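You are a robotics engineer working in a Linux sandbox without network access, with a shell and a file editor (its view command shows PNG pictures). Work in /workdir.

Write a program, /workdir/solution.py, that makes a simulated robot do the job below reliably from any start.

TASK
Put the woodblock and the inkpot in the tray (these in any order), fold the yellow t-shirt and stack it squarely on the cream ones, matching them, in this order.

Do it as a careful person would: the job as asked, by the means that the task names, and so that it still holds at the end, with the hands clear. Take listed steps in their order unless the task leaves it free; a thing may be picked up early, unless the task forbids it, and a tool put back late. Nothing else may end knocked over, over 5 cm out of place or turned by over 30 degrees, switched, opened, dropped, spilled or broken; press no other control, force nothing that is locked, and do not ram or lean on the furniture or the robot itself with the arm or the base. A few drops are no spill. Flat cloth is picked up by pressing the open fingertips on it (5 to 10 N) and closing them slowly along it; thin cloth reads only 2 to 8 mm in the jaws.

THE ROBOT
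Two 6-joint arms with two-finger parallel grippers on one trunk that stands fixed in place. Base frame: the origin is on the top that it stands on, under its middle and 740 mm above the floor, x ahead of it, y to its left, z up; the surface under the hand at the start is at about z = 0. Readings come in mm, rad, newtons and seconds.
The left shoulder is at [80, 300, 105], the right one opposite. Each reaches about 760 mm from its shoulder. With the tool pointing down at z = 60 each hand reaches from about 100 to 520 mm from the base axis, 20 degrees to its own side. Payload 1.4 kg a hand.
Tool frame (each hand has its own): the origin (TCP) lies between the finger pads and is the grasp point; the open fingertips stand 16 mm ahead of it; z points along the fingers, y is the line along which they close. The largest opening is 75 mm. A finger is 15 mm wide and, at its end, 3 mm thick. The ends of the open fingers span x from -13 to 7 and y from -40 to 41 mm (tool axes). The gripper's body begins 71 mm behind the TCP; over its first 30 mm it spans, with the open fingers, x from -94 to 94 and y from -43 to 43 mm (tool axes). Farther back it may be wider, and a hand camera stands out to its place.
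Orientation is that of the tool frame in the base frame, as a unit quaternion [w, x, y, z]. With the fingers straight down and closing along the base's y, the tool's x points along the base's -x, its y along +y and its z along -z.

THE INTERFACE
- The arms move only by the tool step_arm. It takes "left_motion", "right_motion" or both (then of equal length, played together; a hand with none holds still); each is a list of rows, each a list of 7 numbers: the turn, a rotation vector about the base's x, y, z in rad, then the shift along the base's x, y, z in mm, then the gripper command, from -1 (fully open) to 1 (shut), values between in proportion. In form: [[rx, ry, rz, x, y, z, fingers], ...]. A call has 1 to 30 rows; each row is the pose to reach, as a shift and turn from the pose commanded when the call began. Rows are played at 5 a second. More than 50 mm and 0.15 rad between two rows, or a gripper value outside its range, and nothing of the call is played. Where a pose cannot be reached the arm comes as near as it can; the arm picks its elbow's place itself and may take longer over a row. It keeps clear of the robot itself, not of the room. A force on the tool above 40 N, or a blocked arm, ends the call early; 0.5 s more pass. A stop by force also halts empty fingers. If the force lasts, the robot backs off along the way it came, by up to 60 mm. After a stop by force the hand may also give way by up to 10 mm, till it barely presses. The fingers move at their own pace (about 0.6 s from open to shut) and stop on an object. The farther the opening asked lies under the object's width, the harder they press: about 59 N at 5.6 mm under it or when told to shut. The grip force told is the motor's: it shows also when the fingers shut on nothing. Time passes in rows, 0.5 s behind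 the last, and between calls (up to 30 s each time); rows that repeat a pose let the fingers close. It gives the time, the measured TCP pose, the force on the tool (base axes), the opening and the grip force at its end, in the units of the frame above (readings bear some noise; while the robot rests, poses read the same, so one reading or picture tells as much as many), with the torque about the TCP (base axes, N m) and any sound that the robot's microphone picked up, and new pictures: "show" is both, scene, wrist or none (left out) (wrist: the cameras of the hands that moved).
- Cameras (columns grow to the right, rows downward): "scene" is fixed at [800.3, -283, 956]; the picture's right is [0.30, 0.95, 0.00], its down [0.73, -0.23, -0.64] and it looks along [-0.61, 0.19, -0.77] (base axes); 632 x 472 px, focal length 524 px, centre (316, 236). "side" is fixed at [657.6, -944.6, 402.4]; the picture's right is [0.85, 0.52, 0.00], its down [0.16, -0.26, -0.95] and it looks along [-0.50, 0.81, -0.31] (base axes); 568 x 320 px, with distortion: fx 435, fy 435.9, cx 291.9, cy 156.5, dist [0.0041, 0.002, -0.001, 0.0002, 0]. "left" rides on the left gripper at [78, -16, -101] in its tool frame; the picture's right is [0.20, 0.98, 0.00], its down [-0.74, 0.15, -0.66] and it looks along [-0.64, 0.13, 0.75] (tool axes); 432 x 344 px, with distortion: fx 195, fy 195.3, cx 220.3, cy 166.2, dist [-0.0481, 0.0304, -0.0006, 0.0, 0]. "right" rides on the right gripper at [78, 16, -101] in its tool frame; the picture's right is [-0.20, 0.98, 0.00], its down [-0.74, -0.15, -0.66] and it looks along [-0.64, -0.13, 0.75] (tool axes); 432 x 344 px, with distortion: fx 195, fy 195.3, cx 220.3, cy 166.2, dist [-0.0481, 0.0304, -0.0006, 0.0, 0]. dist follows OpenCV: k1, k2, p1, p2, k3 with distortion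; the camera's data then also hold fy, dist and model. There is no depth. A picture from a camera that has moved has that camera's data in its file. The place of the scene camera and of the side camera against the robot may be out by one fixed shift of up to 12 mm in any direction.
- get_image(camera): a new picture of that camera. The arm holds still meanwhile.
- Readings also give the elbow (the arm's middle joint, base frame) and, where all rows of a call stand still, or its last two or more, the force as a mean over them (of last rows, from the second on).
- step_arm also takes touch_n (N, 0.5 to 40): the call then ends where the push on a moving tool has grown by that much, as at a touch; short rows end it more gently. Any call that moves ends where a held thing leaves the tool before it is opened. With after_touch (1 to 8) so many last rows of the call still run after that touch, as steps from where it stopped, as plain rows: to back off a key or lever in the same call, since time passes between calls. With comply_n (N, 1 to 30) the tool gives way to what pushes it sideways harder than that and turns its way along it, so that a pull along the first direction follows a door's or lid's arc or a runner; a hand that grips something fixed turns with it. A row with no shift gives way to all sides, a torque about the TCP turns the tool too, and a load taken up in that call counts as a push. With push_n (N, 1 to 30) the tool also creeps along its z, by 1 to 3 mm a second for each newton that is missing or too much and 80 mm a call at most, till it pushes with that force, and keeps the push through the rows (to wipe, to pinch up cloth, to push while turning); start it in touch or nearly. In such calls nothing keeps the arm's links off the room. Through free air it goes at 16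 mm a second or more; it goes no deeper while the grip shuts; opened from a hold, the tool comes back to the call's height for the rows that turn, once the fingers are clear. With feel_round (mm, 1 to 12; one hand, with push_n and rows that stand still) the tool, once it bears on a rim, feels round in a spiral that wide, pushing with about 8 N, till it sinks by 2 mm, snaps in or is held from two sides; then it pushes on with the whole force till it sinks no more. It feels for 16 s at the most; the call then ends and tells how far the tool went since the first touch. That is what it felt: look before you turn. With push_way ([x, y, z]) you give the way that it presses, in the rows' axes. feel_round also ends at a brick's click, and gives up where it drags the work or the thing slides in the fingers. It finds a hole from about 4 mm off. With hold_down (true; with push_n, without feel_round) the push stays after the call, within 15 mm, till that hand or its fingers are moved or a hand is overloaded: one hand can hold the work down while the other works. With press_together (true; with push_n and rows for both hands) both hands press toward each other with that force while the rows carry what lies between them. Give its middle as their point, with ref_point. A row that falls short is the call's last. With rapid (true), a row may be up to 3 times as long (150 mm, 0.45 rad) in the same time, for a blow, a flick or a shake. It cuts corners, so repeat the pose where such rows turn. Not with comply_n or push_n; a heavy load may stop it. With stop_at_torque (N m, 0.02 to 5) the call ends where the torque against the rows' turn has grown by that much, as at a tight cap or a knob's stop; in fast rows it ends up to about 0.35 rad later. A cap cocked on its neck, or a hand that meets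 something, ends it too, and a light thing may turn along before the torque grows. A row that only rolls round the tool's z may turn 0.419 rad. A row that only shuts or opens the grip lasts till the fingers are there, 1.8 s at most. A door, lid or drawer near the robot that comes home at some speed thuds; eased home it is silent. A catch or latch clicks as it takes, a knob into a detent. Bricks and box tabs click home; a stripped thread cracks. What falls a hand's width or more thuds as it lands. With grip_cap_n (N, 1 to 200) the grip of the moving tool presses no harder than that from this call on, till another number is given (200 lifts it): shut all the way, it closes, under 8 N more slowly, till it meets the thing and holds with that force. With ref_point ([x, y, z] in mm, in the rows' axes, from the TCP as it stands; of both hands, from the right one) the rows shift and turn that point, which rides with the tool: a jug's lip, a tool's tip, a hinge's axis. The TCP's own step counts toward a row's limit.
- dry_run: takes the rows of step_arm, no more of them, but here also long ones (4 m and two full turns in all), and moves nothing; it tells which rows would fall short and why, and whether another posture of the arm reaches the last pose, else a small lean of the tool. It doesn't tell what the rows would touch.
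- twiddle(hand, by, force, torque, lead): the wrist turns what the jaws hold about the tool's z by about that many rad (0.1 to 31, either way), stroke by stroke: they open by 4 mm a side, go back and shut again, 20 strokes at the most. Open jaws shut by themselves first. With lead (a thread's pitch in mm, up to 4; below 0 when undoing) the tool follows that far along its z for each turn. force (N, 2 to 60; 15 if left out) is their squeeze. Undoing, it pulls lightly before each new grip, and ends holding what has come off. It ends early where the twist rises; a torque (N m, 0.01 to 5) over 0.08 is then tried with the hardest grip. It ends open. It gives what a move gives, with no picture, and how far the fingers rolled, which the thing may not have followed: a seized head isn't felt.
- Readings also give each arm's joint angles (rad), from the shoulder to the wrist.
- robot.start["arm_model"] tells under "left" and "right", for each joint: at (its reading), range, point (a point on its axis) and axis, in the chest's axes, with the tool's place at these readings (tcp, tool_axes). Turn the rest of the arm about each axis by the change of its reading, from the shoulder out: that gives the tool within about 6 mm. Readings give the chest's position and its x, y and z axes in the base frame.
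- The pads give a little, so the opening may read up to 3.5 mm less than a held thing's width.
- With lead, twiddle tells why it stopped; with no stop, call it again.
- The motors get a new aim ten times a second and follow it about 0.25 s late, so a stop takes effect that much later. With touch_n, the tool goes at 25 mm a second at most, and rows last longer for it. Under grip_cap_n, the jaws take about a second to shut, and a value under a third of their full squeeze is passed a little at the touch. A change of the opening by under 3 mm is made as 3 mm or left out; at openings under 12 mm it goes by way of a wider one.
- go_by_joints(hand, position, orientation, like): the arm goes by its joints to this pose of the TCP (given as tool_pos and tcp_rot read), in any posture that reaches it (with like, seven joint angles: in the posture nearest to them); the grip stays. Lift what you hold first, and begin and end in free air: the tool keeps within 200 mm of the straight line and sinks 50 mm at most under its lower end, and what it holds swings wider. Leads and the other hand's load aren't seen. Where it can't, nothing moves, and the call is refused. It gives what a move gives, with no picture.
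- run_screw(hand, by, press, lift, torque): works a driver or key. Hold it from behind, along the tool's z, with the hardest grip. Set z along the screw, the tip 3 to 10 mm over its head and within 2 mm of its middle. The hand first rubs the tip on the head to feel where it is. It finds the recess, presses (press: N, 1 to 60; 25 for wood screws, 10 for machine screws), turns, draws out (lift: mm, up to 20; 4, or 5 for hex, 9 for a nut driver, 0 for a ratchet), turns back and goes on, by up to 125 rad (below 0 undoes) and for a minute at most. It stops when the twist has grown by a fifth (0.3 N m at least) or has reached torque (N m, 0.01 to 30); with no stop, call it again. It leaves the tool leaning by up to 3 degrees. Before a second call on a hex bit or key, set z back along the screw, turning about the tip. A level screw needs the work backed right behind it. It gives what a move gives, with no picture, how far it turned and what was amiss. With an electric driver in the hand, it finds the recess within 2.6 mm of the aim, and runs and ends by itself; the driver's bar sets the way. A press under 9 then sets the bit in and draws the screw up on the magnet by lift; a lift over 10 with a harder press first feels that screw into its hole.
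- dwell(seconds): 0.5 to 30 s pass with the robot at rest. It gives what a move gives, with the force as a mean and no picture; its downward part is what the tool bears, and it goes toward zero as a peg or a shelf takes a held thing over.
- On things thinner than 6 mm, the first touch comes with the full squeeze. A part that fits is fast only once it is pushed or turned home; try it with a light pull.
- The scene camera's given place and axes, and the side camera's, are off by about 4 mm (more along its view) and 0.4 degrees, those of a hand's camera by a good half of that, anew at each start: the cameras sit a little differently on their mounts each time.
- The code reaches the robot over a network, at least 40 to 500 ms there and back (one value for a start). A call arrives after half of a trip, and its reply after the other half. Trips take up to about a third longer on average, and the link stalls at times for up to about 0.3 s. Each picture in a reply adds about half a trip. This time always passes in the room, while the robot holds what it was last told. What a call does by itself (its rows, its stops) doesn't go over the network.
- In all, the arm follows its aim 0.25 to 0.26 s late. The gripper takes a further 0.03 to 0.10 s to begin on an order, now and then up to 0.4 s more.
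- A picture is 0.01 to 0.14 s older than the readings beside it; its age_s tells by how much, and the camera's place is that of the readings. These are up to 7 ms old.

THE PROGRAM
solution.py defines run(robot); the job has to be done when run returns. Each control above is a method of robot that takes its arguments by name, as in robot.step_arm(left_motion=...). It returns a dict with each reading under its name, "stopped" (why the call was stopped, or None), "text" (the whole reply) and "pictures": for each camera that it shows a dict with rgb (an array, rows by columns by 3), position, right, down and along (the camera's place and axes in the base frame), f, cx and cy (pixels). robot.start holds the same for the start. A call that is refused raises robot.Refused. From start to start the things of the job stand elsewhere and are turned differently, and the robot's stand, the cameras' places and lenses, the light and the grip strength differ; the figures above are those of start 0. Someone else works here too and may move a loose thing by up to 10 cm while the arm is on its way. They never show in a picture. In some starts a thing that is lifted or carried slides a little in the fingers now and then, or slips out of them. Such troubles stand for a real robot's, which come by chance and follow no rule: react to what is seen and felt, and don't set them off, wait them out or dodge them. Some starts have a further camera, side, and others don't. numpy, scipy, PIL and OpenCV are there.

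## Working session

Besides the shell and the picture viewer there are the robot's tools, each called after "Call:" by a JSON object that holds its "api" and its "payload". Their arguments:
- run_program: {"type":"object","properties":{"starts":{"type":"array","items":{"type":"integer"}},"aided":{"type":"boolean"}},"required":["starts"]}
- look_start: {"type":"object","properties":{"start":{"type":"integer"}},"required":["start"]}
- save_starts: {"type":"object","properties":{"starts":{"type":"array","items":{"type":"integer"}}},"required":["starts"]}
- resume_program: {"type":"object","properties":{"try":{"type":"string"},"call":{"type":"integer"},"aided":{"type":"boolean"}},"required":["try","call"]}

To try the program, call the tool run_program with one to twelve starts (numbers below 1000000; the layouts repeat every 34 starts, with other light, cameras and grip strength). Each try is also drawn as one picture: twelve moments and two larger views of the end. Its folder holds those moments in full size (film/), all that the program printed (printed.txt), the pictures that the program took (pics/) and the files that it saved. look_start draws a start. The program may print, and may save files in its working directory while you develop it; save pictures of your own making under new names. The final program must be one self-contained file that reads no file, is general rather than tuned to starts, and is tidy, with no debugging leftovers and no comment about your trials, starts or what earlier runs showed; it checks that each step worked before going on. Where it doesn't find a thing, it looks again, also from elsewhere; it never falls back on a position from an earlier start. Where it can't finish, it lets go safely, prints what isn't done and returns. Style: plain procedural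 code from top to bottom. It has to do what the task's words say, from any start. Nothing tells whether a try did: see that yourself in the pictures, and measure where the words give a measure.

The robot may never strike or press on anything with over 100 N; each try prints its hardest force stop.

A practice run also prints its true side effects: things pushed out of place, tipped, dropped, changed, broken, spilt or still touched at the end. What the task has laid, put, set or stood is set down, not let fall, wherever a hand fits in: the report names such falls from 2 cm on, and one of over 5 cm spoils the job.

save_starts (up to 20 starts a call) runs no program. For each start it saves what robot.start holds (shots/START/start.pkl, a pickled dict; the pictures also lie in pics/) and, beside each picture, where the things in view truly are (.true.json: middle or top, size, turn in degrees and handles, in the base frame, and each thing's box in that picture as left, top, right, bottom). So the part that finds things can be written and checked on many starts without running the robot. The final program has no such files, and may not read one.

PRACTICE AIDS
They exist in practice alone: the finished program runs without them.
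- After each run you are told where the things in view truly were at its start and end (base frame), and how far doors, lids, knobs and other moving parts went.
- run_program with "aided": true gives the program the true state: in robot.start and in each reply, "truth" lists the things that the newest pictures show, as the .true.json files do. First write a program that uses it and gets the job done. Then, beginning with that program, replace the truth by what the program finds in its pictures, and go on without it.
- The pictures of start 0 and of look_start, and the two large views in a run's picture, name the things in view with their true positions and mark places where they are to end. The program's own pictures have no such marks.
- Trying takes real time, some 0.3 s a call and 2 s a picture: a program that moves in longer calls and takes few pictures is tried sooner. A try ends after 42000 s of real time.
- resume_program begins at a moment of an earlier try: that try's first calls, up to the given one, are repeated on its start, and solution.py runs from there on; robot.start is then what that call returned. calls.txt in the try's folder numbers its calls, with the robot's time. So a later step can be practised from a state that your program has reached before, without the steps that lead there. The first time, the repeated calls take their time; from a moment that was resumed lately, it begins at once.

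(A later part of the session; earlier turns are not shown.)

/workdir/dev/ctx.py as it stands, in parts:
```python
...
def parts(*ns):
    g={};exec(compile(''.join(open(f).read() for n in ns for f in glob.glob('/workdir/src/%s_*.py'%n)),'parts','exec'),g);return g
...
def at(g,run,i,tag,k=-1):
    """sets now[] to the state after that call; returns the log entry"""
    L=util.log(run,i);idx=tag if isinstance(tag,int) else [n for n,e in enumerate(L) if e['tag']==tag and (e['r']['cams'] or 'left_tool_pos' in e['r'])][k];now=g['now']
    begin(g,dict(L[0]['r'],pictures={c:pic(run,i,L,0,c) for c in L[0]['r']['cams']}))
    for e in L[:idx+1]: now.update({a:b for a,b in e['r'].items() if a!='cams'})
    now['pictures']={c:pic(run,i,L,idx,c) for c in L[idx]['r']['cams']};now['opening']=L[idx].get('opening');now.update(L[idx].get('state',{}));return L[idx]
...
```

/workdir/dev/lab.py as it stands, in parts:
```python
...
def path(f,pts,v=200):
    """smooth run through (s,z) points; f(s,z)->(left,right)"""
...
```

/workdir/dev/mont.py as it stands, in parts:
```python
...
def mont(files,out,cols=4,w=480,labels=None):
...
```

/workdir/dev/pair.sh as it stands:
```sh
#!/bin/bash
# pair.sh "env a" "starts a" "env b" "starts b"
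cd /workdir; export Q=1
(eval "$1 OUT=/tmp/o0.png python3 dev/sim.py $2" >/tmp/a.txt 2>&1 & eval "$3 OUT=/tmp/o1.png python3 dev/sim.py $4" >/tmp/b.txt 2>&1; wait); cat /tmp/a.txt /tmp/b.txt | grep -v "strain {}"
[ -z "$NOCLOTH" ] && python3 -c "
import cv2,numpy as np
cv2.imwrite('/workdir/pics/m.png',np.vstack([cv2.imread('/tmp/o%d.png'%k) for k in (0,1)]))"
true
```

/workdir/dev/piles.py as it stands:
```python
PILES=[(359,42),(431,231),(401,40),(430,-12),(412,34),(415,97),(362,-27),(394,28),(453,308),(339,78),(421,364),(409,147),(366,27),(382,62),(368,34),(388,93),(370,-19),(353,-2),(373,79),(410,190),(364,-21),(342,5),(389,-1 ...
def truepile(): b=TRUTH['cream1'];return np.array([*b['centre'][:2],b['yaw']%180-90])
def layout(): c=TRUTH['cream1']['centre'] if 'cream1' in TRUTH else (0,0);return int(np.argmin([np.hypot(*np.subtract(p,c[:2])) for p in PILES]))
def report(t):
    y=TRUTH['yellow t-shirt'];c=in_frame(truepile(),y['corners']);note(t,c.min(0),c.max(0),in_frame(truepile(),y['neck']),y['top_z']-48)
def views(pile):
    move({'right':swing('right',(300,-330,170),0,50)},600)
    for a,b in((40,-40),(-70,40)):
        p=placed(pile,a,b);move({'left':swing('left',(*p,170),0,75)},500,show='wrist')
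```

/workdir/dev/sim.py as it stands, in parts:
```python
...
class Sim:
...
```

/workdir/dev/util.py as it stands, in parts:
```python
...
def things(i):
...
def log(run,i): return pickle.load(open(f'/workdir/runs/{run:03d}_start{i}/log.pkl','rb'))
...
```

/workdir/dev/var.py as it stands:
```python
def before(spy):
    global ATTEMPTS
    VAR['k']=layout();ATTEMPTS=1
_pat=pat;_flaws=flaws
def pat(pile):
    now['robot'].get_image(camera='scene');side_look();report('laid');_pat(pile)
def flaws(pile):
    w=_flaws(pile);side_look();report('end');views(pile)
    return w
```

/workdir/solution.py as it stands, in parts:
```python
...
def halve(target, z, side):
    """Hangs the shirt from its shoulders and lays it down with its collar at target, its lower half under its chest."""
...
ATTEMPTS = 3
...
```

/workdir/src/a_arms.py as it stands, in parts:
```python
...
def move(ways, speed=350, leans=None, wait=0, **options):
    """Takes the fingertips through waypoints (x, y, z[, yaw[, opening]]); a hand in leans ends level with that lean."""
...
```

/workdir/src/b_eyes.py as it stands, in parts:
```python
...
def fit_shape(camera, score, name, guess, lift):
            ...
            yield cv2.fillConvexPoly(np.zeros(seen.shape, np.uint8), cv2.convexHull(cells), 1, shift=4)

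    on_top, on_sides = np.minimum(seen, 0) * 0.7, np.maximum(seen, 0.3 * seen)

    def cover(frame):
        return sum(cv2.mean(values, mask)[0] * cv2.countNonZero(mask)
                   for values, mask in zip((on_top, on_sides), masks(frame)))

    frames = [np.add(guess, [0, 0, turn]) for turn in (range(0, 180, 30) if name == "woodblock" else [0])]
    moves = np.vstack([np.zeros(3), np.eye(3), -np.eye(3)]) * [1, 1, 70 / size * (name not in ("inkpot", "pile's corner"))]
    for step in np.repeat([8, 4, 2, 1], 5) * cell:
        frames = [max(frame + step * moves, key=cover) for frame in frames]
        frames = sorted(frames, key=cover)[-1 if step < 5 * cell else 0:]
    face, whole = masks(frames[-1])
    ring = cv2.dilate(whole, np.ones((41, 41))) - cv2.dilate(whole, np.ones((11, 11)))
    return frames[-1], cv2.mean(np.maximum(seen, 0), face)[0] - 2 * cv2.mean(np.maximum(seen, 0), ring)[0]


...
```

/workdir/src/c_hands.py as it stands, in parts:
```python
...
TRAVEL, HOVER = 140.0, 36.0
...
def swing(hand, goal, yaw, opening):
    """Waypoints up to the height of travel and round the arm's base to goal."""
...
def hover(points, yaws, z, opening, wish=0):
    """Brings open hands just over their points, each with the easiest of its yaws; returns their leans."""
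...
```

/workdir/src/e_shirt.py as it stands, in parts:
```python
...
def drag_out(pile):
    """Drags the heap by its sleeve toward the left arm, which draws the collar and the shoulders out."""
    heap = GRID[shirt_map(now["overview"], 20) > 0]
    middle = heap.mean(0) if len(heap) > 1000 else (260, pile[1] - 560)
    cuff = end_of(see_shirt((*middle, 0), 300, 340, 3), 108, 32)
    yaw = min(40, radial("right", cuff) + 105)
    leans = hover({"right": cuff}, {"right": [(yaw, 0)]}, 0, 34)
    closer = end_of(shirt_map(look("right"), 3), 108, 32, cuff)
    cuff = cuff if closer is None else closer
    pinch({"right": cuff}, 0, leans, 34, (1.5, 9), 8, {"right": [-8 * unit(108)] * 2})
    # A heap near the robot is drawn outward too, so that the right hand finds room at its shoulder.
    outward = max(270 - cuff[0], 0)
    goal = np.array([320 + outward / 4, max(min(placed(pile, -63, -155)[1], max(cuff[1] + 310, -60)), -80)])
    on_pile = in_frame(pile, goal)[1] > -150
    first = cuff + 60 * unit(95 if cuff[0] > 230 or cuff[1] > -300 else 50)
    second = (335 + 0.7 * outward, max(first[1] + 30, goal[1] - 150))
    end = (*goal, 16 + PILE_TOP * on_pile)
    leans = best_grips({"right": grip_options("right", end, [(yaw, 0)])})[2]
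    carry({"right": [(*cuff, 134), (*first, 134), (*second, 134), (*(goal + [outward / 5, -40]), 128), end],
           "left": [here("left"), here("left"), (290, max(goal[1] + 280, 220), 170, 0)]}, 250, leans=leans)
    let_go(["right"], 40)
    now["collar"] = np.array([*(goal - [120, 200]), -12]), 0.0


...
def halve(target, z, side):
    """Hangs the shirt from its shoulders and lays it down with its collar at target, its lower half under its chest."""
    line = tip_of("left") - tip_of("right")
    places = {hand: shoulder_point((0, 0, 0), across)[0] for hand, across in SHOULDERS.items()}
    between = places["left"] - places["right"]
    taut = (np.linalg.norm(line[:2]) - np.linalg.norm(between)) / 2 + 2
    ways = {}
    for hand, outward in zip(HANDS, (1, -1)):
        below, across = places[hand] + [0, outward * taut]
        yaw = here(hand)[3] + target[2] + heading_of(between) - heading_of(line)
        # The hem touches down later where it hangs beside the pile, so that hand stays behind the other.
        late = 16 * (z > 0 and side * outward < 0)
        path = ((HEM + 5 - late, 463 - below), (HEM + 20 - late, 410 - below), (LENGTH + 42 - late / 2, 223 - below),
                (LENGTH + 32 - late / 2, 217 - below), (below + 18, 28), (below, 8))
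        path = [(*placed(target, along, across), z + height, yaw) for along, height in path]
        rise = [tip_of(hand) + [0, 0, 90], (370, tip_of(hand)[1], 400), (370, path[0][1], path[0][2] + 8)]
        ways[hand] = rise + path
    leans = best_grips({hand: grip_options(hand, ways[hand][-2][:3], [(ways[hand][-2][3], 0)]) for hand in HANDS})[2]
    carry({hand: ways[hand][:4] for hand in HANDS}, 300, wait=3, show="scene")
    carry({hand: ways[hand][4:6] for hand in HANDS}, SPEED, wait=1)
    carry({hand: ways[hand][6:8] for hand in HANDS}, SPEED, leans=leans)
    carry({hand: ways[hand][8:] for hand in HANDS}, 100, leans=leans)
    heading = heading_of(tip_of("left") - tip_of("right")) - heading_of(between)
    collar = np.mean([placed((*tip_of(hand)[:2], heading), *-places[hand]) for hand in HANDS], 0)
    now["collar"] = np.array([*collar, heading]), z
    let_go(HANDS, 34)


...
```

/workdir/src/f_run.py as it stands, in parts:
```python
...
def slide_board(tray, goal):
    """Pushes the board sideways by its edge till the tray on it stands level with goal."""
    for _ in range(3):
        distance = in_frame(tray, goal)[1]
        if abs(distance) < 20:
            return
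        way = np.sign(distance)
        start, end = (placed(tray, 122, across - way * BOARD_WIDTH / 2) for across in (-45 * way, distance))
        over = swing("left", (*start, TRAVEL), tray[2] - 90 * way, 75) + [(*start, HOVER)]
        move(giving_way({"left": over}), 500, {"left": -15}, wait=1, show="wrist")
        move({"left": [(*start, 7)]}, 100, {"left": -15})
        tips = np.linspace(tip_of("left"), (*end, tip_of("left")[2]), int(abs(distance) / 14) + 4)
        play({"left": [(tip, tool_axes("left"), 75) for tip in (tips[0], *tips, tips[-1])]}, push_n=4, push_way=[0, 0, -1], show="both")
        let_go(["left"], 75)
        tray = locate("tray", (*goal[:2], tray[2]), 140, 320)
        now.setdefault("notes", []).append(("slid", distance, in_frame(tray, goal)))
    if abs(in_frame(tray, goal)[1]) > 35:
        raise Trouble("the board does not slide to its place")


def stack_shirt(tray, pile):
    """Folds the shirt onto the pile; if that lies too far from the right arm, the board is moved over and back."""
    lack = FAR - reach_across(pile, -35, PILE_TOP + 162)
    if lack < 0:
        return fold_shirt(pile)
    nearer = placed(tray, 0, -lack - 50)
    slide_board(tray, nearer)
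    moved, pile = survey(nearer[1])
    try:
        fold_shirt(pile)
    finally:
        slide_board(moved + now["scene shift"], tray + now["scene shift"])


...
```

```bash
cd /workdir && python3 - <<'EOF'
p='src/f_run.py';s=open(p).read()
old=s[s.index('        over = swing("left", (*start, TRAVEL)'):s.index('        tips = np.linspace')]
new='''        leans = hover({"left": start}, {"left": [(tray[2] - 90 * way, 0)]}, 0, 75, -20)
        move({"left": [(*start, 7)]}, 100, leans)
'''
s=s.replace(old,new).replace("-lack - 50)","-lack - 60)");open(p,'w').write(s)
p='src/e_shirt.py';s=open(p).read()
s=s.replace("max(cuff[1] + 310, -60)), -80)])","max(cuff[1] + 310, -60)), cuff[1] + 240, -80)])");open(p,'w').write(s)
EOF
dev/build.sh dev/spy.py dev/piles.py dev/var.py; S='SET="find_collar=lambda s,g,d,h,b:(1,g);inside_edge=lambda s,p,i,n,d:p;flaws=lambda p:[]"'; time L="slide_board" N="target slid" NOCLOTH=1 dev/pair.sh "$S" "29" "$S" "10 8" | cut -c1-200
```

```text
1131 solution.py
start 29 time 126.3 calls 57 cpu 11.7 {('take_side.pinch', 'gap'): 12} 
slide_board.hover [392. 524.  52.] [ 276. -300.  185.] {'left': 0.1} []
slide_board [392. 524.  23.] [ 276. -300.  185.] {'left': 0.0} []
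slide_board [400. 309.  23.] [ 276. -300.  185.] None []
slide_board.let_go [400. 314.  67.] [ 276. -300.  185.] None []
slide_board.clear_view [276. 301. 185.] [ 276. -300.  185.] {'left': 0.0, 'right': 0.0} [('slid', -169.4481063676252, array([ 0.4, -1.4])), ('tray', [0.71])]
slide_board.hover [409.  43.  52.] [ 286. -305.  185.] {'left': 0.0} []
slide_board [409.  43.  23.] [ 286. -305.  185.] {'left': 0.0} []
slide_board [401. 256.  23.] [ 286. -305.  185.] None []
slide_board.let_go [401. 256.  68.] [ 286. -305.  185.] None []
slide_board.clear_view [276. 299. 185.] [ 276. -304.  185.] {'left': 0.0, 'right': 0.1} [('slid', 168.0868790975703, array([0.1, 2. ])), ('tray', [0.71])]
('slid', -169.4481063676252, array([ 0.4, -1.4])) ('target', [235, -103.4524889692461, 3], 0.0, 1) ('slid', 168.0868790975703, array([0.1, 2. ]))
start 10 time 128.3 calls 57 cpu 12.0 {('take_side.hover', 'gap'): 13} 
slide_board.hover [320. 503.  52.] [ 276. -300.  185.] {'left': 0.1} []
slide_board [320. 503.  23.] [ 276. -300.  185.] {'left': 0.0} []
slide_board [344. 331.  23.] [ 276. -300.  185.] None []
slide_board.let_go [344. 335.  67.] [ 276. -300.  185.] None []
slide_board.clear_view [167. 489. 186.] [ 276. -300.  185.] {'left': 0.1, 'right': 0.0} [('slid', -129.24599063581059, array([0.1, 0.8])), ('tray', [0.69])]
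slide_board.hover [394.  82.  52.] [ 286. -305.  185.] {'left': 0.2} []
slide_board [394.  82.  23.] [ 286. -305.  185.] {'left': 0.0} []
slide_board [369. 255.  23.] [ 286. -305.  185.] None []
slide_board.let_go [370. 253.  68.] [ 286. -305.  185.] None []
slide_board.clear_view [268. 243. 185.] [ 276. -304.  185.] {'left': 0.0, 'right': 0.1} [('slid', 130.09493606860875, array([ 1. , -1.1])), ('tray', [0.69])]
('slid', -129.24599063581059, array([0.1, 0.8])) ('target', [235, -80, 3], 0.0, 1) ('slid', 130.09493606860875, array([ 1. , -1.1]))
   strain {('fold_sides.carry', 'r'): 2.6}
start 8 time 125.3 calls 57 cpu 11.2 {('take_side.hover', 'gap'): 14} 
slide_board.hover [380. 456.  52.] [ 276. -300.  185.] {'left': 0.1} []
slide_board [380. 456.  23.] [ 276. -300.  185.] {'left': 0.0} []
slide_board [380. 317.  23.] [ 276. -300.  185.] None []
slide_board.let_go [380. 321.  67.] [ 276. -300.  185.] None []
slide_board.clear_view [166. 490. 186.] [ 276. -300.  185.] {'left': 0.2, 'right': 0.0} [('slid', -93.6222903147692, array([0. , 1.2])), ('tray', [0.68])]
slide_board.hover [393.  55.  52.] [ 286. -305.  185.] {'left': 0.0} []
slide_board [393.  55.  23.] [ 286. -305.  185.] {'left': 0.0} []
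slide_board [393. 195.  23.] [ 286. -305.  185.] None []
slide_board.let_go [393. 193.  68.] [ 286. -305.  185.] None []
slide_board.clear_view [268. 243. 185.] [ 276. -304.  185.] {'left': 0.0, 'right': 0.1} [('slid', 94.84371846248487, array([-0.6, -1.6])), ('tray', [0.7])]
('slid', -93.6222903147692, array([0. , 1.2])) ('target', [235, -93.86312224231153, 3], 0.0, 1) ('slid', 94.84371846248487, array([-0.6, -1.6]))
   strain {('fold_sides.carry', 'r'): 2.6}
real	0m25.259s
user	0m35.890s
sys	0m1.576s
```

```bash
cd /workdir && S='SET="find_collar=(lambda f:lambda s,g,d,h,b:(1,f(s,g,d,h,b)[1]))(find_collar)"'; time N="target held lengths outline" TAGS="halve take_side.clear fold_sides pat" COLS=6 W=260 dev/pair.sh "$S" "2" "$S" "10" | cut -c1-900
```

```text
Stopped: the shirt does not come out neat. Not done: fold and stack the shirt.
Traceback (most recent call last):
  File "/workdir/dev/sim.py", line 133, in <module>
    print('start',i,'time',round(f.t,1),'calls',f.n,'cpu',round(time.time()-t,1),f.worst,lab.fmt(lab.judge(p['centre'],p['yaw']-90)) if CLOTH and np.median(X[:,2])>45 else '')
                                                                                                 ~~~~~~~~~^^^^^^^^^^^^^^^^^^^^^^^^^
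  File "/workdir/dev/lab.py", line 72, in judge
    return dict(W=np.ptp(y),L=np.ptp(x),y0=y.min(),y1=y.max(),x0=x.min(),x1=x.max(),wn=np.ptp(ys[0]),wf=np.ptp(ys[1]),fill=100*m.sum()*4/np.ptp(x)/np.ptp(y),neck=nk[1]-(y.min()+y.max())/2,top=z.max()-z0,med=np.median(z[m])-z0,sd=z[inner].std(),steep=100*(g[inner]>.58).mean())
                                                                                       ~~~~~~^^^^^^^
ValueError: zero-size array to reduction operation maximum which has no identity
Stopped: the shirt does not come out neat. Not done: fold and stack the shirt.
start 10 time 134.7 calls 61 cpu 46.1 {('take_side.pinch', 'gap'): 14} W 254 L 252 y0 -122 y1 132 x0 -110 x1 142 wn 182 wf 246 fill 78 neck 11 top 49 med 23 sd 12 steep 21
('target', [235, -80, 3], 0.0, 1) ('held', {'right': 2.6}) ('held', {'left': 2.6, 'right': 2.6}) ('lengths', [229.5, 230.5, 227.5], array([246.7, -61.5,   3. ])) ('held', {'left': 4.2}) ('held', {'right': 4.2}) ('outline', array([-103.8, -113.4]), array([139.9, 119.5]), 81.11053364373734)
   strain {('fold_sides.carry', 'r'): 2.6}Traceback (most recent call last):
  File "<string>", line 3, in <module>
    cv2.imwrite('/workdir/pics/m.png',np.vstack([cv2.imread('/tmp/o%d.png'%k) for k in (0,1)]))
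                                      ~~~~~~~~~^^^^^^^^^^^^^^^^^^^^^^^^^^^^^^^^^^^^^^^^^^^^^^^
    return _nx.concatenate(arrs, 0, dtype=dtype, casting=casting)
           ~~~~~~~~~~~~~~~^^^^^^^^^^^^^^^^^^^^^^^^^^^^^^^^^^^^^^^
ValueError: all the input array dimensions except for the concatenation axis must match exactly, but along dimension 1, the array at index 0 has size 1600 and the array at index 1 has size 1560

real	2m58.608s
user	3m42.894s
sys	0m1.283s
```

View /workdir/pics/m.png

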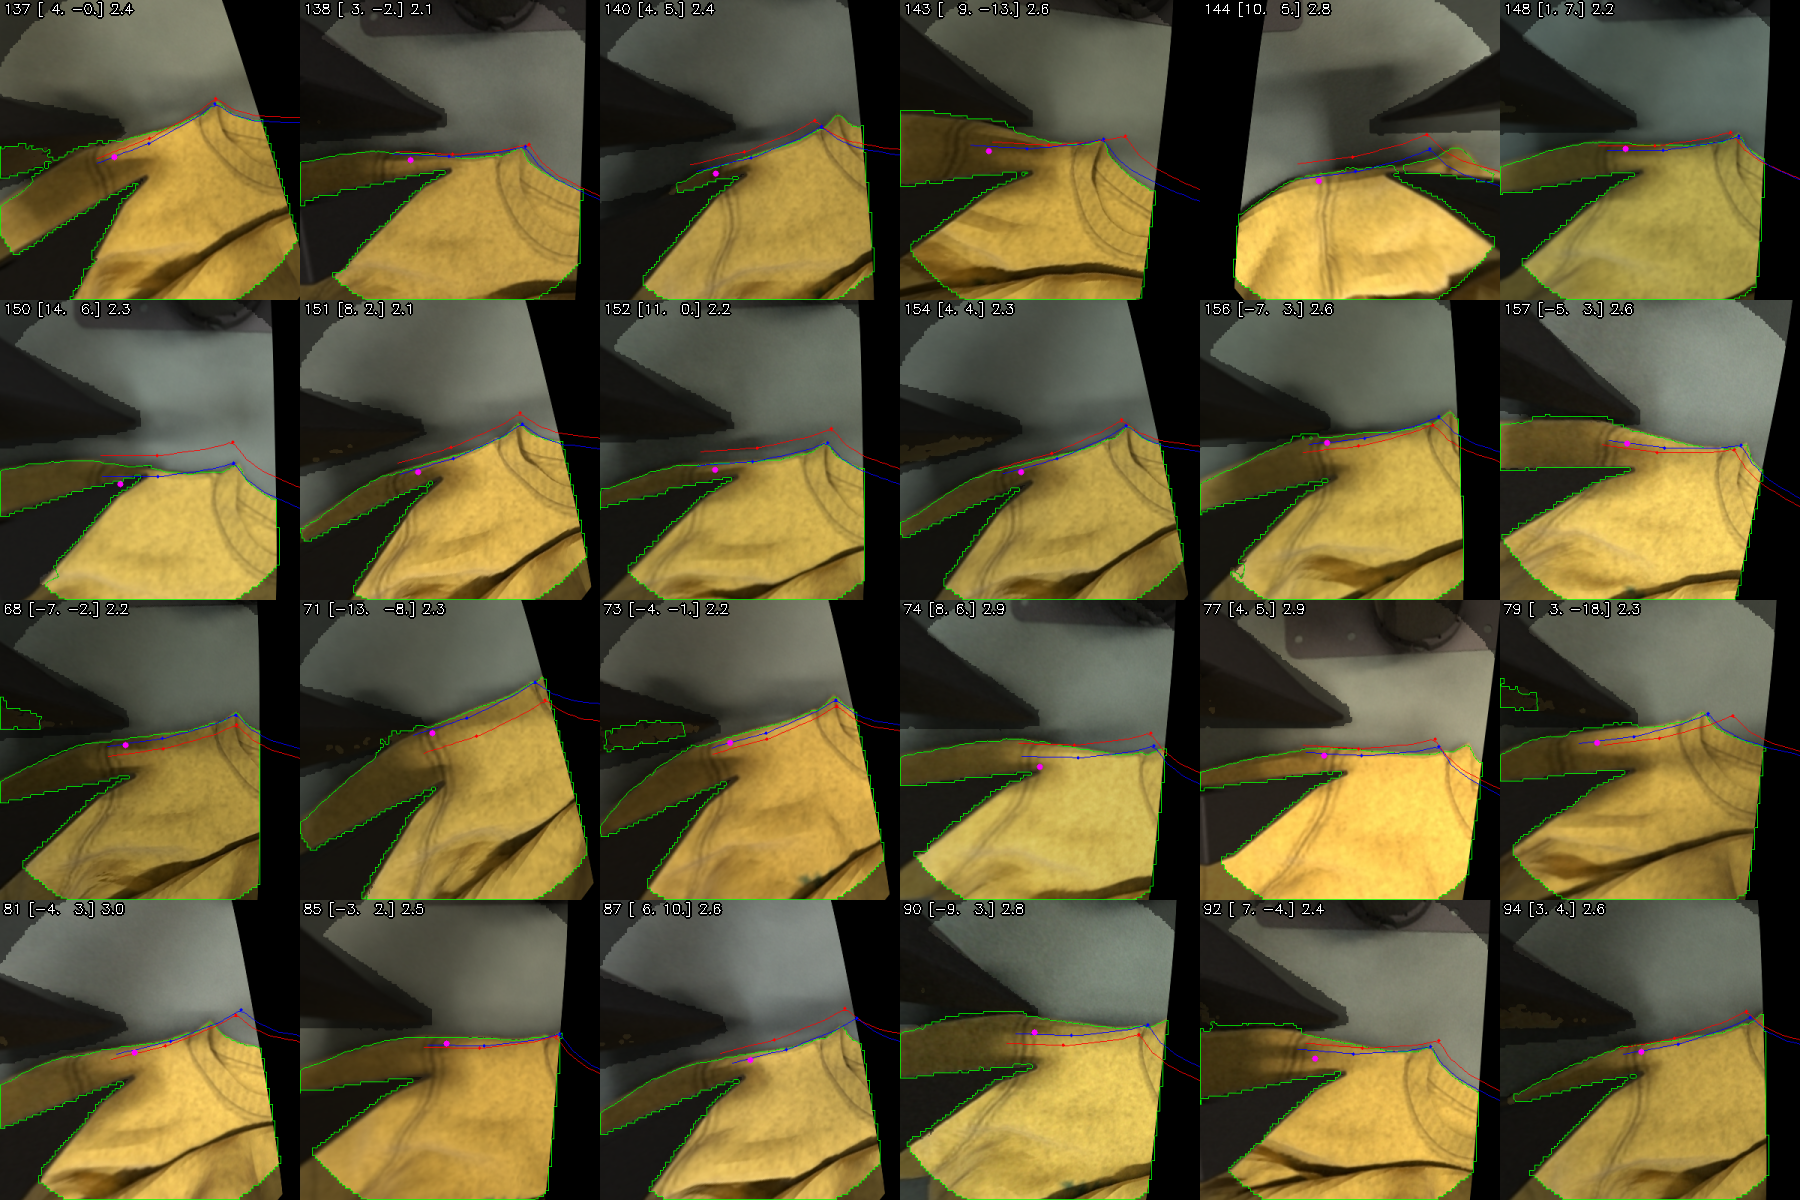

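```bash
cd /workdir && sed -i "s/lab.fmt(lab.judge(p\['centre'\],p\['yaw'\]-90)) if CLOTH and np.median(X\[:,2\])>45 else ''/lab.fmt(lab.judge(p['centre'],p['yaw']-90)) if CLOTH and np.median(X[:,2])>45 and np.ptp(X[:,0])<400 and np.linalg.norm(X[:,:2].mean(0)-p['centre'][:2])<80 else ''/" dev/sim.py; S='SET="find_collar=(lambda f:lambda s,g,d,h,b:(1,f(s,g,d,h,b)[1]))(find_collar)"'; time N="target held lengths outline collar1" TAGS="halve clear_view fold_sides pat" COLS=8 W=220 dev/pair.sh "$S" "2" "$S" "5" | cut -c1-900
```

```text
Stopped: the shirt does not come out neat. Not done: fold and stack the shirt.
start 2 time 113.1 calls 53 cpu 176.1 {('fold_sides.carry', 'gap'): 13, ('fold_sides.let_go', 'gap'): 7, ('pat.hover', 'right', 'jump'): 0.72} 
('target', [267.5, 89.0, 0.0], 48.0, -1) ('held', {'right': 2.6}) ('collar1', 1, array([ 196.7, -294.9,   -9.5]), array([ 203.5, -280. ,  -12. ])) ('held', {'left': 2.6, 'right': 2.6}) ('lengths', [209.5, 193.5, 199.5], array([267.5,  79. ,  -0.1])) ('held', {'left': 4.2}) ('held', {'right': 4.2})
Stopped: the shirt does not come out neat. Not done: fold and stack the shirt.
start 5 time 109.1 calls 51 cpu 129.6 {} 
('target', [290.5950220615078, 122.27375551537695, 0.0], 48.0, -1) ('held', {'right': 2.6}) ('collar1', 1, array([ 190.3, -273.3,  -10.8]), array([ 200. , -266.6,  -12. ])) ('held', {'left': 2.6, 'right': 2.6}) ('lengths', [200.5, 207.5, 207.5], array([281.4, 116.4,  -0. ])) ('held', {'left': 4.2}) ('held', {'right': 4.2})
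real	2m57.712s
user	5m5.102s
sys	0m1.023s
```

View /workdir/pics/m.png

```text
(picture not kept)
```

```bash
cd /workdir
cat > /tmp/q3.py <<'EOF'
import sys,os;sys.path.insert(0,'/workdir/dev');os.environ['NOCLOTH']='1'
import sim,numpy as np
np.set_printoptions(precision=0,suppress=True,linewidth=220,legacy='1.25')
os.makedirs('/tmp/fkq',exist_ok=True);os.chdir('/tmp/fkq')
g={};exec(compile(open('/workdir/solution.py').read(),'s','exec'),g);exec("find_collar=lambda s,g,d,h,b:(1,g);inside_edge=lambda s,p,i,n,d:p;flaws=lambda p:[]",g)
f=sim.Sim(int(sys.argv[1]),g);g['run'](f)
t=[n for e in g['LOG'] for n in e.get('notes',[]) if n[0]=='target'][0];print(t)
prev=None
for e in g['LOG']:
    if e['tag']=='halve.carry' and 'left_motion' in e['args']:
        print('call')
        for k in range(len(e['args']['left_motion'])):
            o=[]
            for h in('left','right'):
                m=np.array(e['args'][h+'_motion'][k]);R=sim.Rot.from_rotvec(m[:3]).as_matrix()@sim.Rot.from_quat(np.roll(prev[h+'_tcp_rot'],-1)).as_matrix();p=prev[h+'_tool_pos']+m[3:6]+16*R[:,2]
                o.append('%s z%.0f dir %s'%(g['in_frame'](np.array(t[1]),p),p[2],100*R[:,2]))
            if k%2==0 or k==len(e['args']['left_motion'])-1: print('  ',*o)
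    if 'left_tool_pos' in e['r']: prev=e['r']
EOF
python3 /tmp/q3.py 2
```

```text
('target', [267.5, 89.0, 0.0], 48.0, -1)
call
   [   7. -264.] z45 dir [ -0. -38. -92.] [ -46. -501.] z45 dir [   8.    3. -100.]
   [  23. -264.] z142 dir [ 37. -37. -85.] [ -22. -501.] z142 dir [ 27.  -0. -96.]
   [  55. -264.] z245 dir [ 61. -48. -63.] [  28. -501.] z245 dir [ 52.  -0. -85.]
   [  87. -264.] z348 dir [ 77. -54. -33.] [  78. -501.] z348 dir [ 79.   2. -61.]
   [ 102. -211.] z411 dir [ 86. -44. -26.] [ 102. -450.] z411 dir [ 84.   4. -54.]
   [ 102. -105.] z434 dir [ 92. -24. -32.] [ 102. -347.] z432 dir [ 84.   4. -54.]
   [102.   1.] z457 dir [ 91. -16. -37.] [ 103. -244.] z453 dir [ 86.  13. -49.]
   [102. 107.] z480 dir [ 91. -16. -37.] [ 102. -141.] z474 dir [ 93.  16. -33.]
   [ 37. 107.] z472 dir [ 95.   5. -30.] [  53. -141.] z466 dir [ 84.  36. -41.]
   [ 37. 107.] z472 dir [ 95.   5. -30.] [  53. -141.] z466 dir [ 84.  36. -41.]
call
   [ 44. 107.] z445 dir [ 92.   0. -40.] [  60. -141.] z440 dir [ 81.  34. -49.]
   [ 82. 107.] z392 dir [ 83.  -4. -56.] [  96. -141.] z387 dir [ 76.  21. -61.]
   [141. 107.] z339 dir [ 72.  -1. -69.] [ 153. -141.] z333 dir [ 72.  17. -68.]
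   [200. 107.] z285 dir [ 59.   3. -80.] [ 210. -141.] z280 dir [ 66.  14. -73.]
   [259. 107.] z232 dir [ 59.   3. -80.] [ 267. -141.] z226 dir [ 66.  14. -73.]
   [259. 107.] z232 dir [ 59.   3. -80.] [ 267. -141.] z226 dir [ 66.  14. -73.]
call
   [249. 107.] z226 dir [ 52.   5. -85.] [ 257. -141.] z220 dir [ 61.   9. -79.]
   [185. 107.] z176 dir [ 35.   1. -94.] [ 192. -141.] z172 dir [ 38.   4. -92.]
   [121. 107.] z126 dir [ 17.  -4. -98.] [ 127. -141.] z124 dir [ 19.   2. -98.]
   [ 57. 107.] z76 dir [   0.    0. -100.] [  63. -141.] z76 dir [  -0.   -0. -100.]
call
   [ 48. 107.] z66 dir [  -0.   -0. -100.] [  54. -141.] z66 dir [  -0.    0. -100.]
   [ 39. 107.] z56 dir [   0.   -0. -100.] [  45. -141.] z56 dir [  -0.    0. -100.]
```

```bash
cd /workdir && sed -i 's/(370, tip_of(hand)\[1\], 400), (370, path/(370, tip_of(hand)[1], 440), (370, path/' src/e_shirt.py && grep -n "440" src/e_shirt.py && dev/build.sh dev/spy.py dev/piles.py dev/var.py && S='SET="find_collar=lambda s,g,d,h,b:(1,g);inside_edge=lambda s,p,i,n,d:p;flaws=lambda p:[]"'; NOCLOTH=1 dev/pair.sh "$S" "20 2 25 28" "$S" "30 31 32 27" | cut -c1-200; mkdir -p dev/src011 && cp src/*.py dev/src011/
```

```text
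121:        rise = [tip_of(hand) + [0, 0, 90], (370, tip_of(hand)[1], 440), (370, path[0][1], path[0][2] + 8)]
1131 solution.py
start 20 time 117.9 calls 53 cpu 10.2 {} 
start 2 time 106.7 calls 49 cpu 8.5 {('halve.carry', 'left', 'jump'): 0.64, ('fold_sides.carry', 'gap'): 13, ('fold_sides.let_go', 'gap'): 4, ('pat.hover', 'right', 'jump'): 0.76} 
   strain {('halve.carry', 'l'): 2.8}
start 25 time 106.7 calls 49 cpu 8.8 {} 
   strain {('halve.carry', 'l'): 2.8}
start 28 time 106.7 calls 49 cpu 8.3 {} 
start 30 time 109.9 calls 50 cpu 9.2 {} 
Stopped: the woodblock could not be put in the tray. Not done: put the woodblock in the tray; fold and stack the shirt.
start 31 time 147.8 calls 66 cpu 12.8 {} 
start 32 time 106.1 calls 49 cpu 8.7 {} 
start 27 time 107.7 calls 49 cpu 8.4 {} 
```

```bash
cd /workdir && S='SET="find_collar=lambda s,g,d,h,b:(1,g);inside_edge=lambda s,p,i,n,d:p;flaws=lambda p:[]"'; L="stow survey" NOCLOTH=1 dev/pair.sh "$S" "31" "$S" "" | cut -c1-170 | head -40; python3 - <<'EOF'
import sys;sys.path.insert(0,'/workdir/dev');import util,numpy as np
T=util.things(31)
for n,x in T.items(): print(n,np.round(x.get('centre',x.get('top',0))),x.get('yaw'))
EOF
```

```text
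Stopped: the woodblock could not be put in the tray. Not done: put the woodblock in the tray; fold and stack the shirt.
start 31 time 147.8 calls 66 cpu 14.2 {} 
survey.clear_view [276. 300. 185.] [ -37. -663.  185.] {'left': 0.2, 'right': 0.2} []
survey.clear_view [276. 300. 185.] [ 386. -488.  185.] {'left': 0.0, 'right': 0.0} [('tray', [0.96]), ('pile', [0.89]), ('inkpot', [0.73, 0.93])]
stow.pick_up [330. 293.  78.] [ 386. -488.  185.] {'left': 0.0} [('inkpot', [0.98])]
stow.pick_up [327. 290.  31.] [ 386. -488.  185.] {'left': 0.0} [('inkpot', [0.98])]
stow.pick_up [327. 290.  31.] [ 386. -488.  185.] None []
stow.set_down [190. -16.  85.] [ 386. -488.  185.] {'left': 0.1} [('tray', [0.81])]
stow.set_down [188. -16.  41.] [ 386. -488.  185.] {'left': 0.0} []
stow.let_go [188. -16.  86.] [ 386. -488.  185.] None [('inkpot', [0.96]), ('woodblock', [0.65, 0.38, 0.36])]
stow.pick_up [413. 305.  78.] [ 386. -488.  185.] {'left': 0.0} [('woodblock', [0.67])]
stow.pick_up [411. 303.  21.] [ 386. -488.  185.] {'left': 0.0} [('woodblock', [0.67])]
stow.pick_up [411. 303.  21.] [ 386. -488.  185.] None []
stow.set_down [161.  59.  70.] [ 386. -488.  185.] {'left': 0.1} [('tray', [0.27])]
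stow.set_down [411. 303.  21.] [ 386. -488.  185.] {'left': 0.0} []
stow.let_go [411. 303.  66.] [ 386. -488.  185.] None []
stow.clear_view [276. 301. 185.] [ 386. -488.  185.] {'left': 0.1, 'right': 0.0} []
stow.clear_view [276. 301. 185.] [ 269. -356.  185.] {'left': 0.0, 'right': 0.0} [('tray', [0.82])]
stow.clear_view [276. 301. 185.] [ 423. -397.  185.] {'left': 0.0, 'right': 0.0} []
stow.clear_view [167. 488. 185.] [   4. -509.  185.] {'left': 0.0, 'right': 0.0} [('woodblock', [0.66, 0.26, 0.19])]
stow.pick_up [420. 318.  78.] [   4. -509.  185.] {'left': 0.0} [('woodblock', [0.69])]
stow.pick_up [416. 305.  21.] [   4. -509.  185.] {'left': 0.0} [('woodblock', [0.65])]
stow.pick_up [416. 305.  21.] [   4. -509.  185.] None []
stow.set_down [162.  60.  70.] [   4. -509.  185.] {'left': 0.0} [('tray', [0.27])]
stow.set_down [416. 305.  21.] [   4. -509.  185.] {'left': 0.0} []
stow.let_go [416. 305.  66.] [   4. -509.  185.] None []
stow.clear_view [276. 301. 185.] [ 386. -488.  185.] {'left': 0.1, 'right': 0.0} []
stow.clear_view [276. 301. 185.] [ 269. -356.  185.] {'left': 0.0, 'right': 0.0} [('tray', [0.82])]
stow.clear_view [276. 301. 185.] [ 423. -397.  185.] {'left': 0.0, 'right': 0.0} []
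stow.clear_view [167. 488. 185.] [   4. -509.  185.] {'left': 0.0, 'right': 0.0} [('woodblock', [0.66, 0.26, 0.19])]
stow.pick_up [420. 318.  78.] [   4. -509.  185.] {'left': 0.0} [('woodblock', [0.69])]
stow.pick_up [416. 305.  21.] [   4. -509.  185.] {'left': 0.0} [('woodblock', [0.65])]
stow.pick_up [416. 305.  21.] [   4. -509.  185.] None []
stow.set_down [162.  60.  70.] [   4. -509.  185.] {'left': 0.0} [('tray', [0.27])]
stow.set_down [416. 305.  21.] [   4. -509.  185.] {'left': 0.0} []
stow.let_go [416. 305.  66.] [   4. -509.  185.] None []
stow.clear_view [276. 301. 185.] [ 386. -488.  185.] {'left': 0.1, 'right': 0.0} []
stow.clear_view [276. 301. 185.] [ 269. -356.  185.] {'left': 0.0, 'right': 0.0} [('tray', [0.82])]
stow.clear_view [276. 301. 185.] [ 423. -397.  185.] {'left': 0.0, 'right': 0.0} []
stow.clear_view [167. 488. 185.] [   4. -509.  185.] {'left': 0.0, 'right': 0.0} [('woodblock', [0.66, 0.26, 0.19])]
woodblock [411. 303.  10.] -92.0
traytop [175.  21.  10.] 110.0
inkpot [327. 290.  20.] -56.0
yellow t-shirt [ 259. -514.   32.] None
cream1 [356.  91.  37.] 111.0
cream0 [350.  87.  16.] 110.0
stock board [297.  66.   3.] 110.0
tray [175.  21.  17.] 110.0
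purple block [350. 655.  12.] -178.0
```

View /workdir/shots/31/pics/000_scene.png

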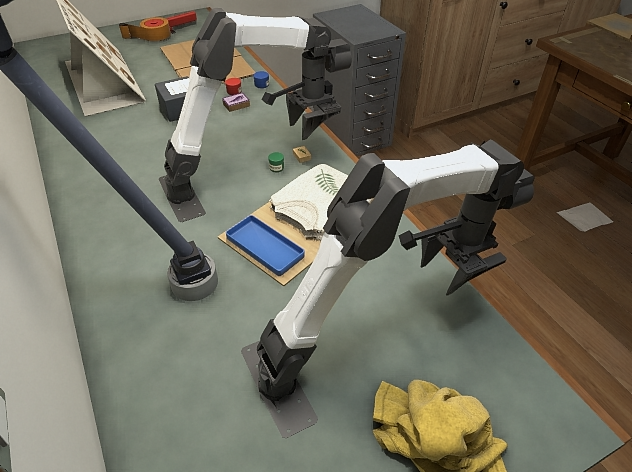

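```bash
cd /workdir && cat > /tmp/q4.py <<'EOF'
import sys,os;sys.path.insert(0,'/workdir/dev');os.environ['NOCLOTH']='1'
from ctx import *
import sim
np.set_printoptions(precision=0,suppress=True,linewidth=220,legacy='1.25')
ims=[];labs=[];g=parts('a','b','c');R=[]
for run,ids in((9,[103,104,106,109,112,114,116,117,118,120,122,123]),(10,[137,138,140,143,144,148,150,151,152,154,156,157])):
  for i in ids:
    L=util.log(run,i);k=[n for n,e in enumerate(L) if e['tag']=='stow.set_down' and any(x[0]=='tray' for x in e.get('notes',[]))]
    v=[[x[1] for x in L[n]['notes'] if x[0]=='tray'][0][0] for n in k];at(g,run,i,k[-1]);R.append((v[-1],run,i,k[-1],np.array(g['attitude_of']('left'))))
for r in sorted(R,key=lambda r:r[0])[:24]: print(r[0],r[2],r[4],end=' | ')
for v,run,i,n,a in sorted(R,key=lambda r:r[0])[:3]: at(g,run,i,n);ims.append(g['now']['pictures']['left']['rgb'][...,::-1]);labs.append('%d %.2f'%(i,v))
os.makedirs('/tmp/fkq',exist_ok=True);os.chdir('/tmp/fkq')
g={};exec(compile(open('/workdir/solution.py').read(),'s','exec'),g);f0=g['find']
def find(name,cam,*a,**k):
    r=f0(name,cam,*a,**k)
    if name=='tray' and r is None and len(ims)<4: ims.append(cam['rgb'][...,::-1]);labs.append('fake %s'%np.array(g['attitude_of']('left')));raise g['Trouble']('x')
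    return r
g['find']=find;g['run'](sim.Sim(31,g))
mont(ims,'/workdir/pics/m.png',4,380,labs)
EOF
python3 /tmp/q4.py
```

```text
0.5 140 [ 4. -0. -0.] | 0.52 106 [ 2. -0. -0.] | 0.53 114 [ 1. -0. -0.] | 0.53 157 [-178.   10.   -0.] | 0.54 148 [ 4. -0. -0.] | 0.55 122 [ 3. -5.  0.] | 0.55 152 [-2. -0.  0.] | 0.56 120 [ 7. -0.  0.] | 0.56 138 [-0. -0. -0.] | 0.56 151 [14. -0. -0.] | 0.57 109 [-4.  0. -0.] | 0.58 118 [-2. -0.  0.] | 0.58 123 [  7. -14.  -0.] | 0.58 143 [-3.  0. -1.] | 0.58 144 [-1.  6. -0.] | 0.58 150 [-16.  -0.  -0.] | 0.59 117 [13. -0.  0.] | 0.59 137 [-23.  10.  -0.] | 0.59 156 [-2.  0. -1.] | 0.6 104 [-0.  0. -1.] | 0.6 116 [-14.  -1.  -0.] | 0.61 103 [-23.  15.  -0.] | 0.61 154 [ 8. -0.  0.] | 0.62 112 [ 2.  1. -0.] | Stopped: x. Not done: put the woodblock in the tray; fold and stack the shirt.
```

View /workdir/pics/m.png

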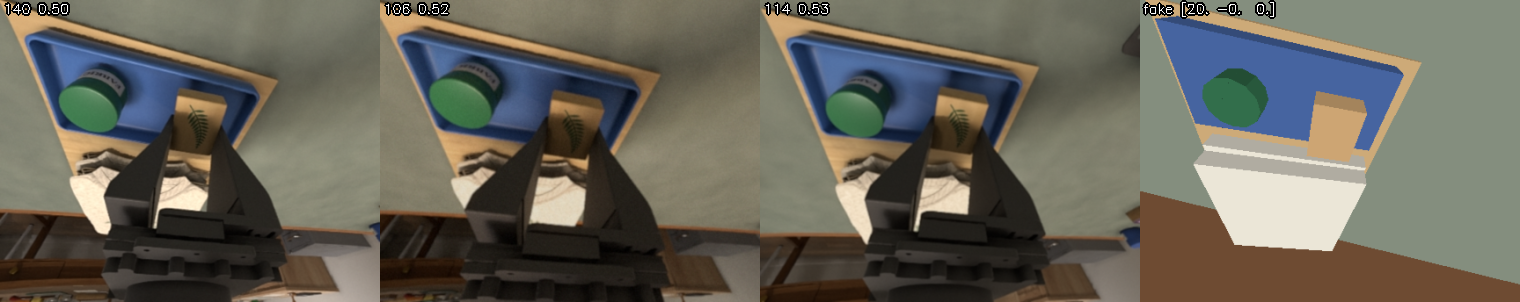

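```bash
cd /workdir && python3 - <<'EOF'
p='src/b_eyes.py';s=open(p).read()
s=s.replace('''    frames = [np.add(guess, [0, 0, turn]) for turn in (range(0, 180, 30) if name == "woodblock" else [0])]
''','''    turns = {"woodblock": range(0, 180, 30), "tray": (-20, 0, 20), "pile": (-20, 0, 20)}.get(name, [0])
    frames = [np.add(guess, [0, 0, turn]) for turn in turns]
''');open(p,'w').write(s)
EOF
dev/build.sh dev/spy.py dev/piles.py dev/var.py; S='SET="find_collar=lambda s,g,d,h,b:(1,g);inside_edge=lambda s,p,i,n,d:p;flaws=lambda p:[]"'; N=tray NOCLOTH=1 dev/pair.sh "$S" "31 1" "$S" "11 23" | cut -c1-250
```

```text
1132 solution.py
start 31 time 114.7 calls 50 cpu 10.4 {('halve.carry', 'left', 'jump'): 0.74} 
('tray', [0.98]) ('tray', [0.96]) ('tray', [0.81]) ('tray', [0.64]) ('tray', [0.67])
   strain {('halve.carry', 'l'): 3.0}
start 1 time 102.7 calls 46 cpu 8.7 {('fold_sides.carry', 'left', 'jump'): 0.81} 
('tray', [0.98]) ('tray', [0.98]) ('tray', [0.75]) ('tray', [0.64]) ('tray', [0.69])
   strain {('fold_sides.carry', 'r'): 3.6}
start 11 time 113.3 calls 49 cpu 10.6 {('fold_sides.let_go', 'gap'): 13} 
('tray', [0.92]) ('tray', [0.98]) ('tray', [0.75]) ('tray', [0.63]) ('tray', [0.68])
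start 23 time 105.1 calls 47 cpu 9.1 {('take_side.clear_view', 'right', 'jump'): 0.64, ('fold_sides.carry', 'gap'): 12, ('fold_sides.let_go', 'gap'): 7} 
('tray', [0.88]) ('tray', [0.94]) ('tray', [0.79]) ('tray', [0.63]) ('tray', [0.66])
```

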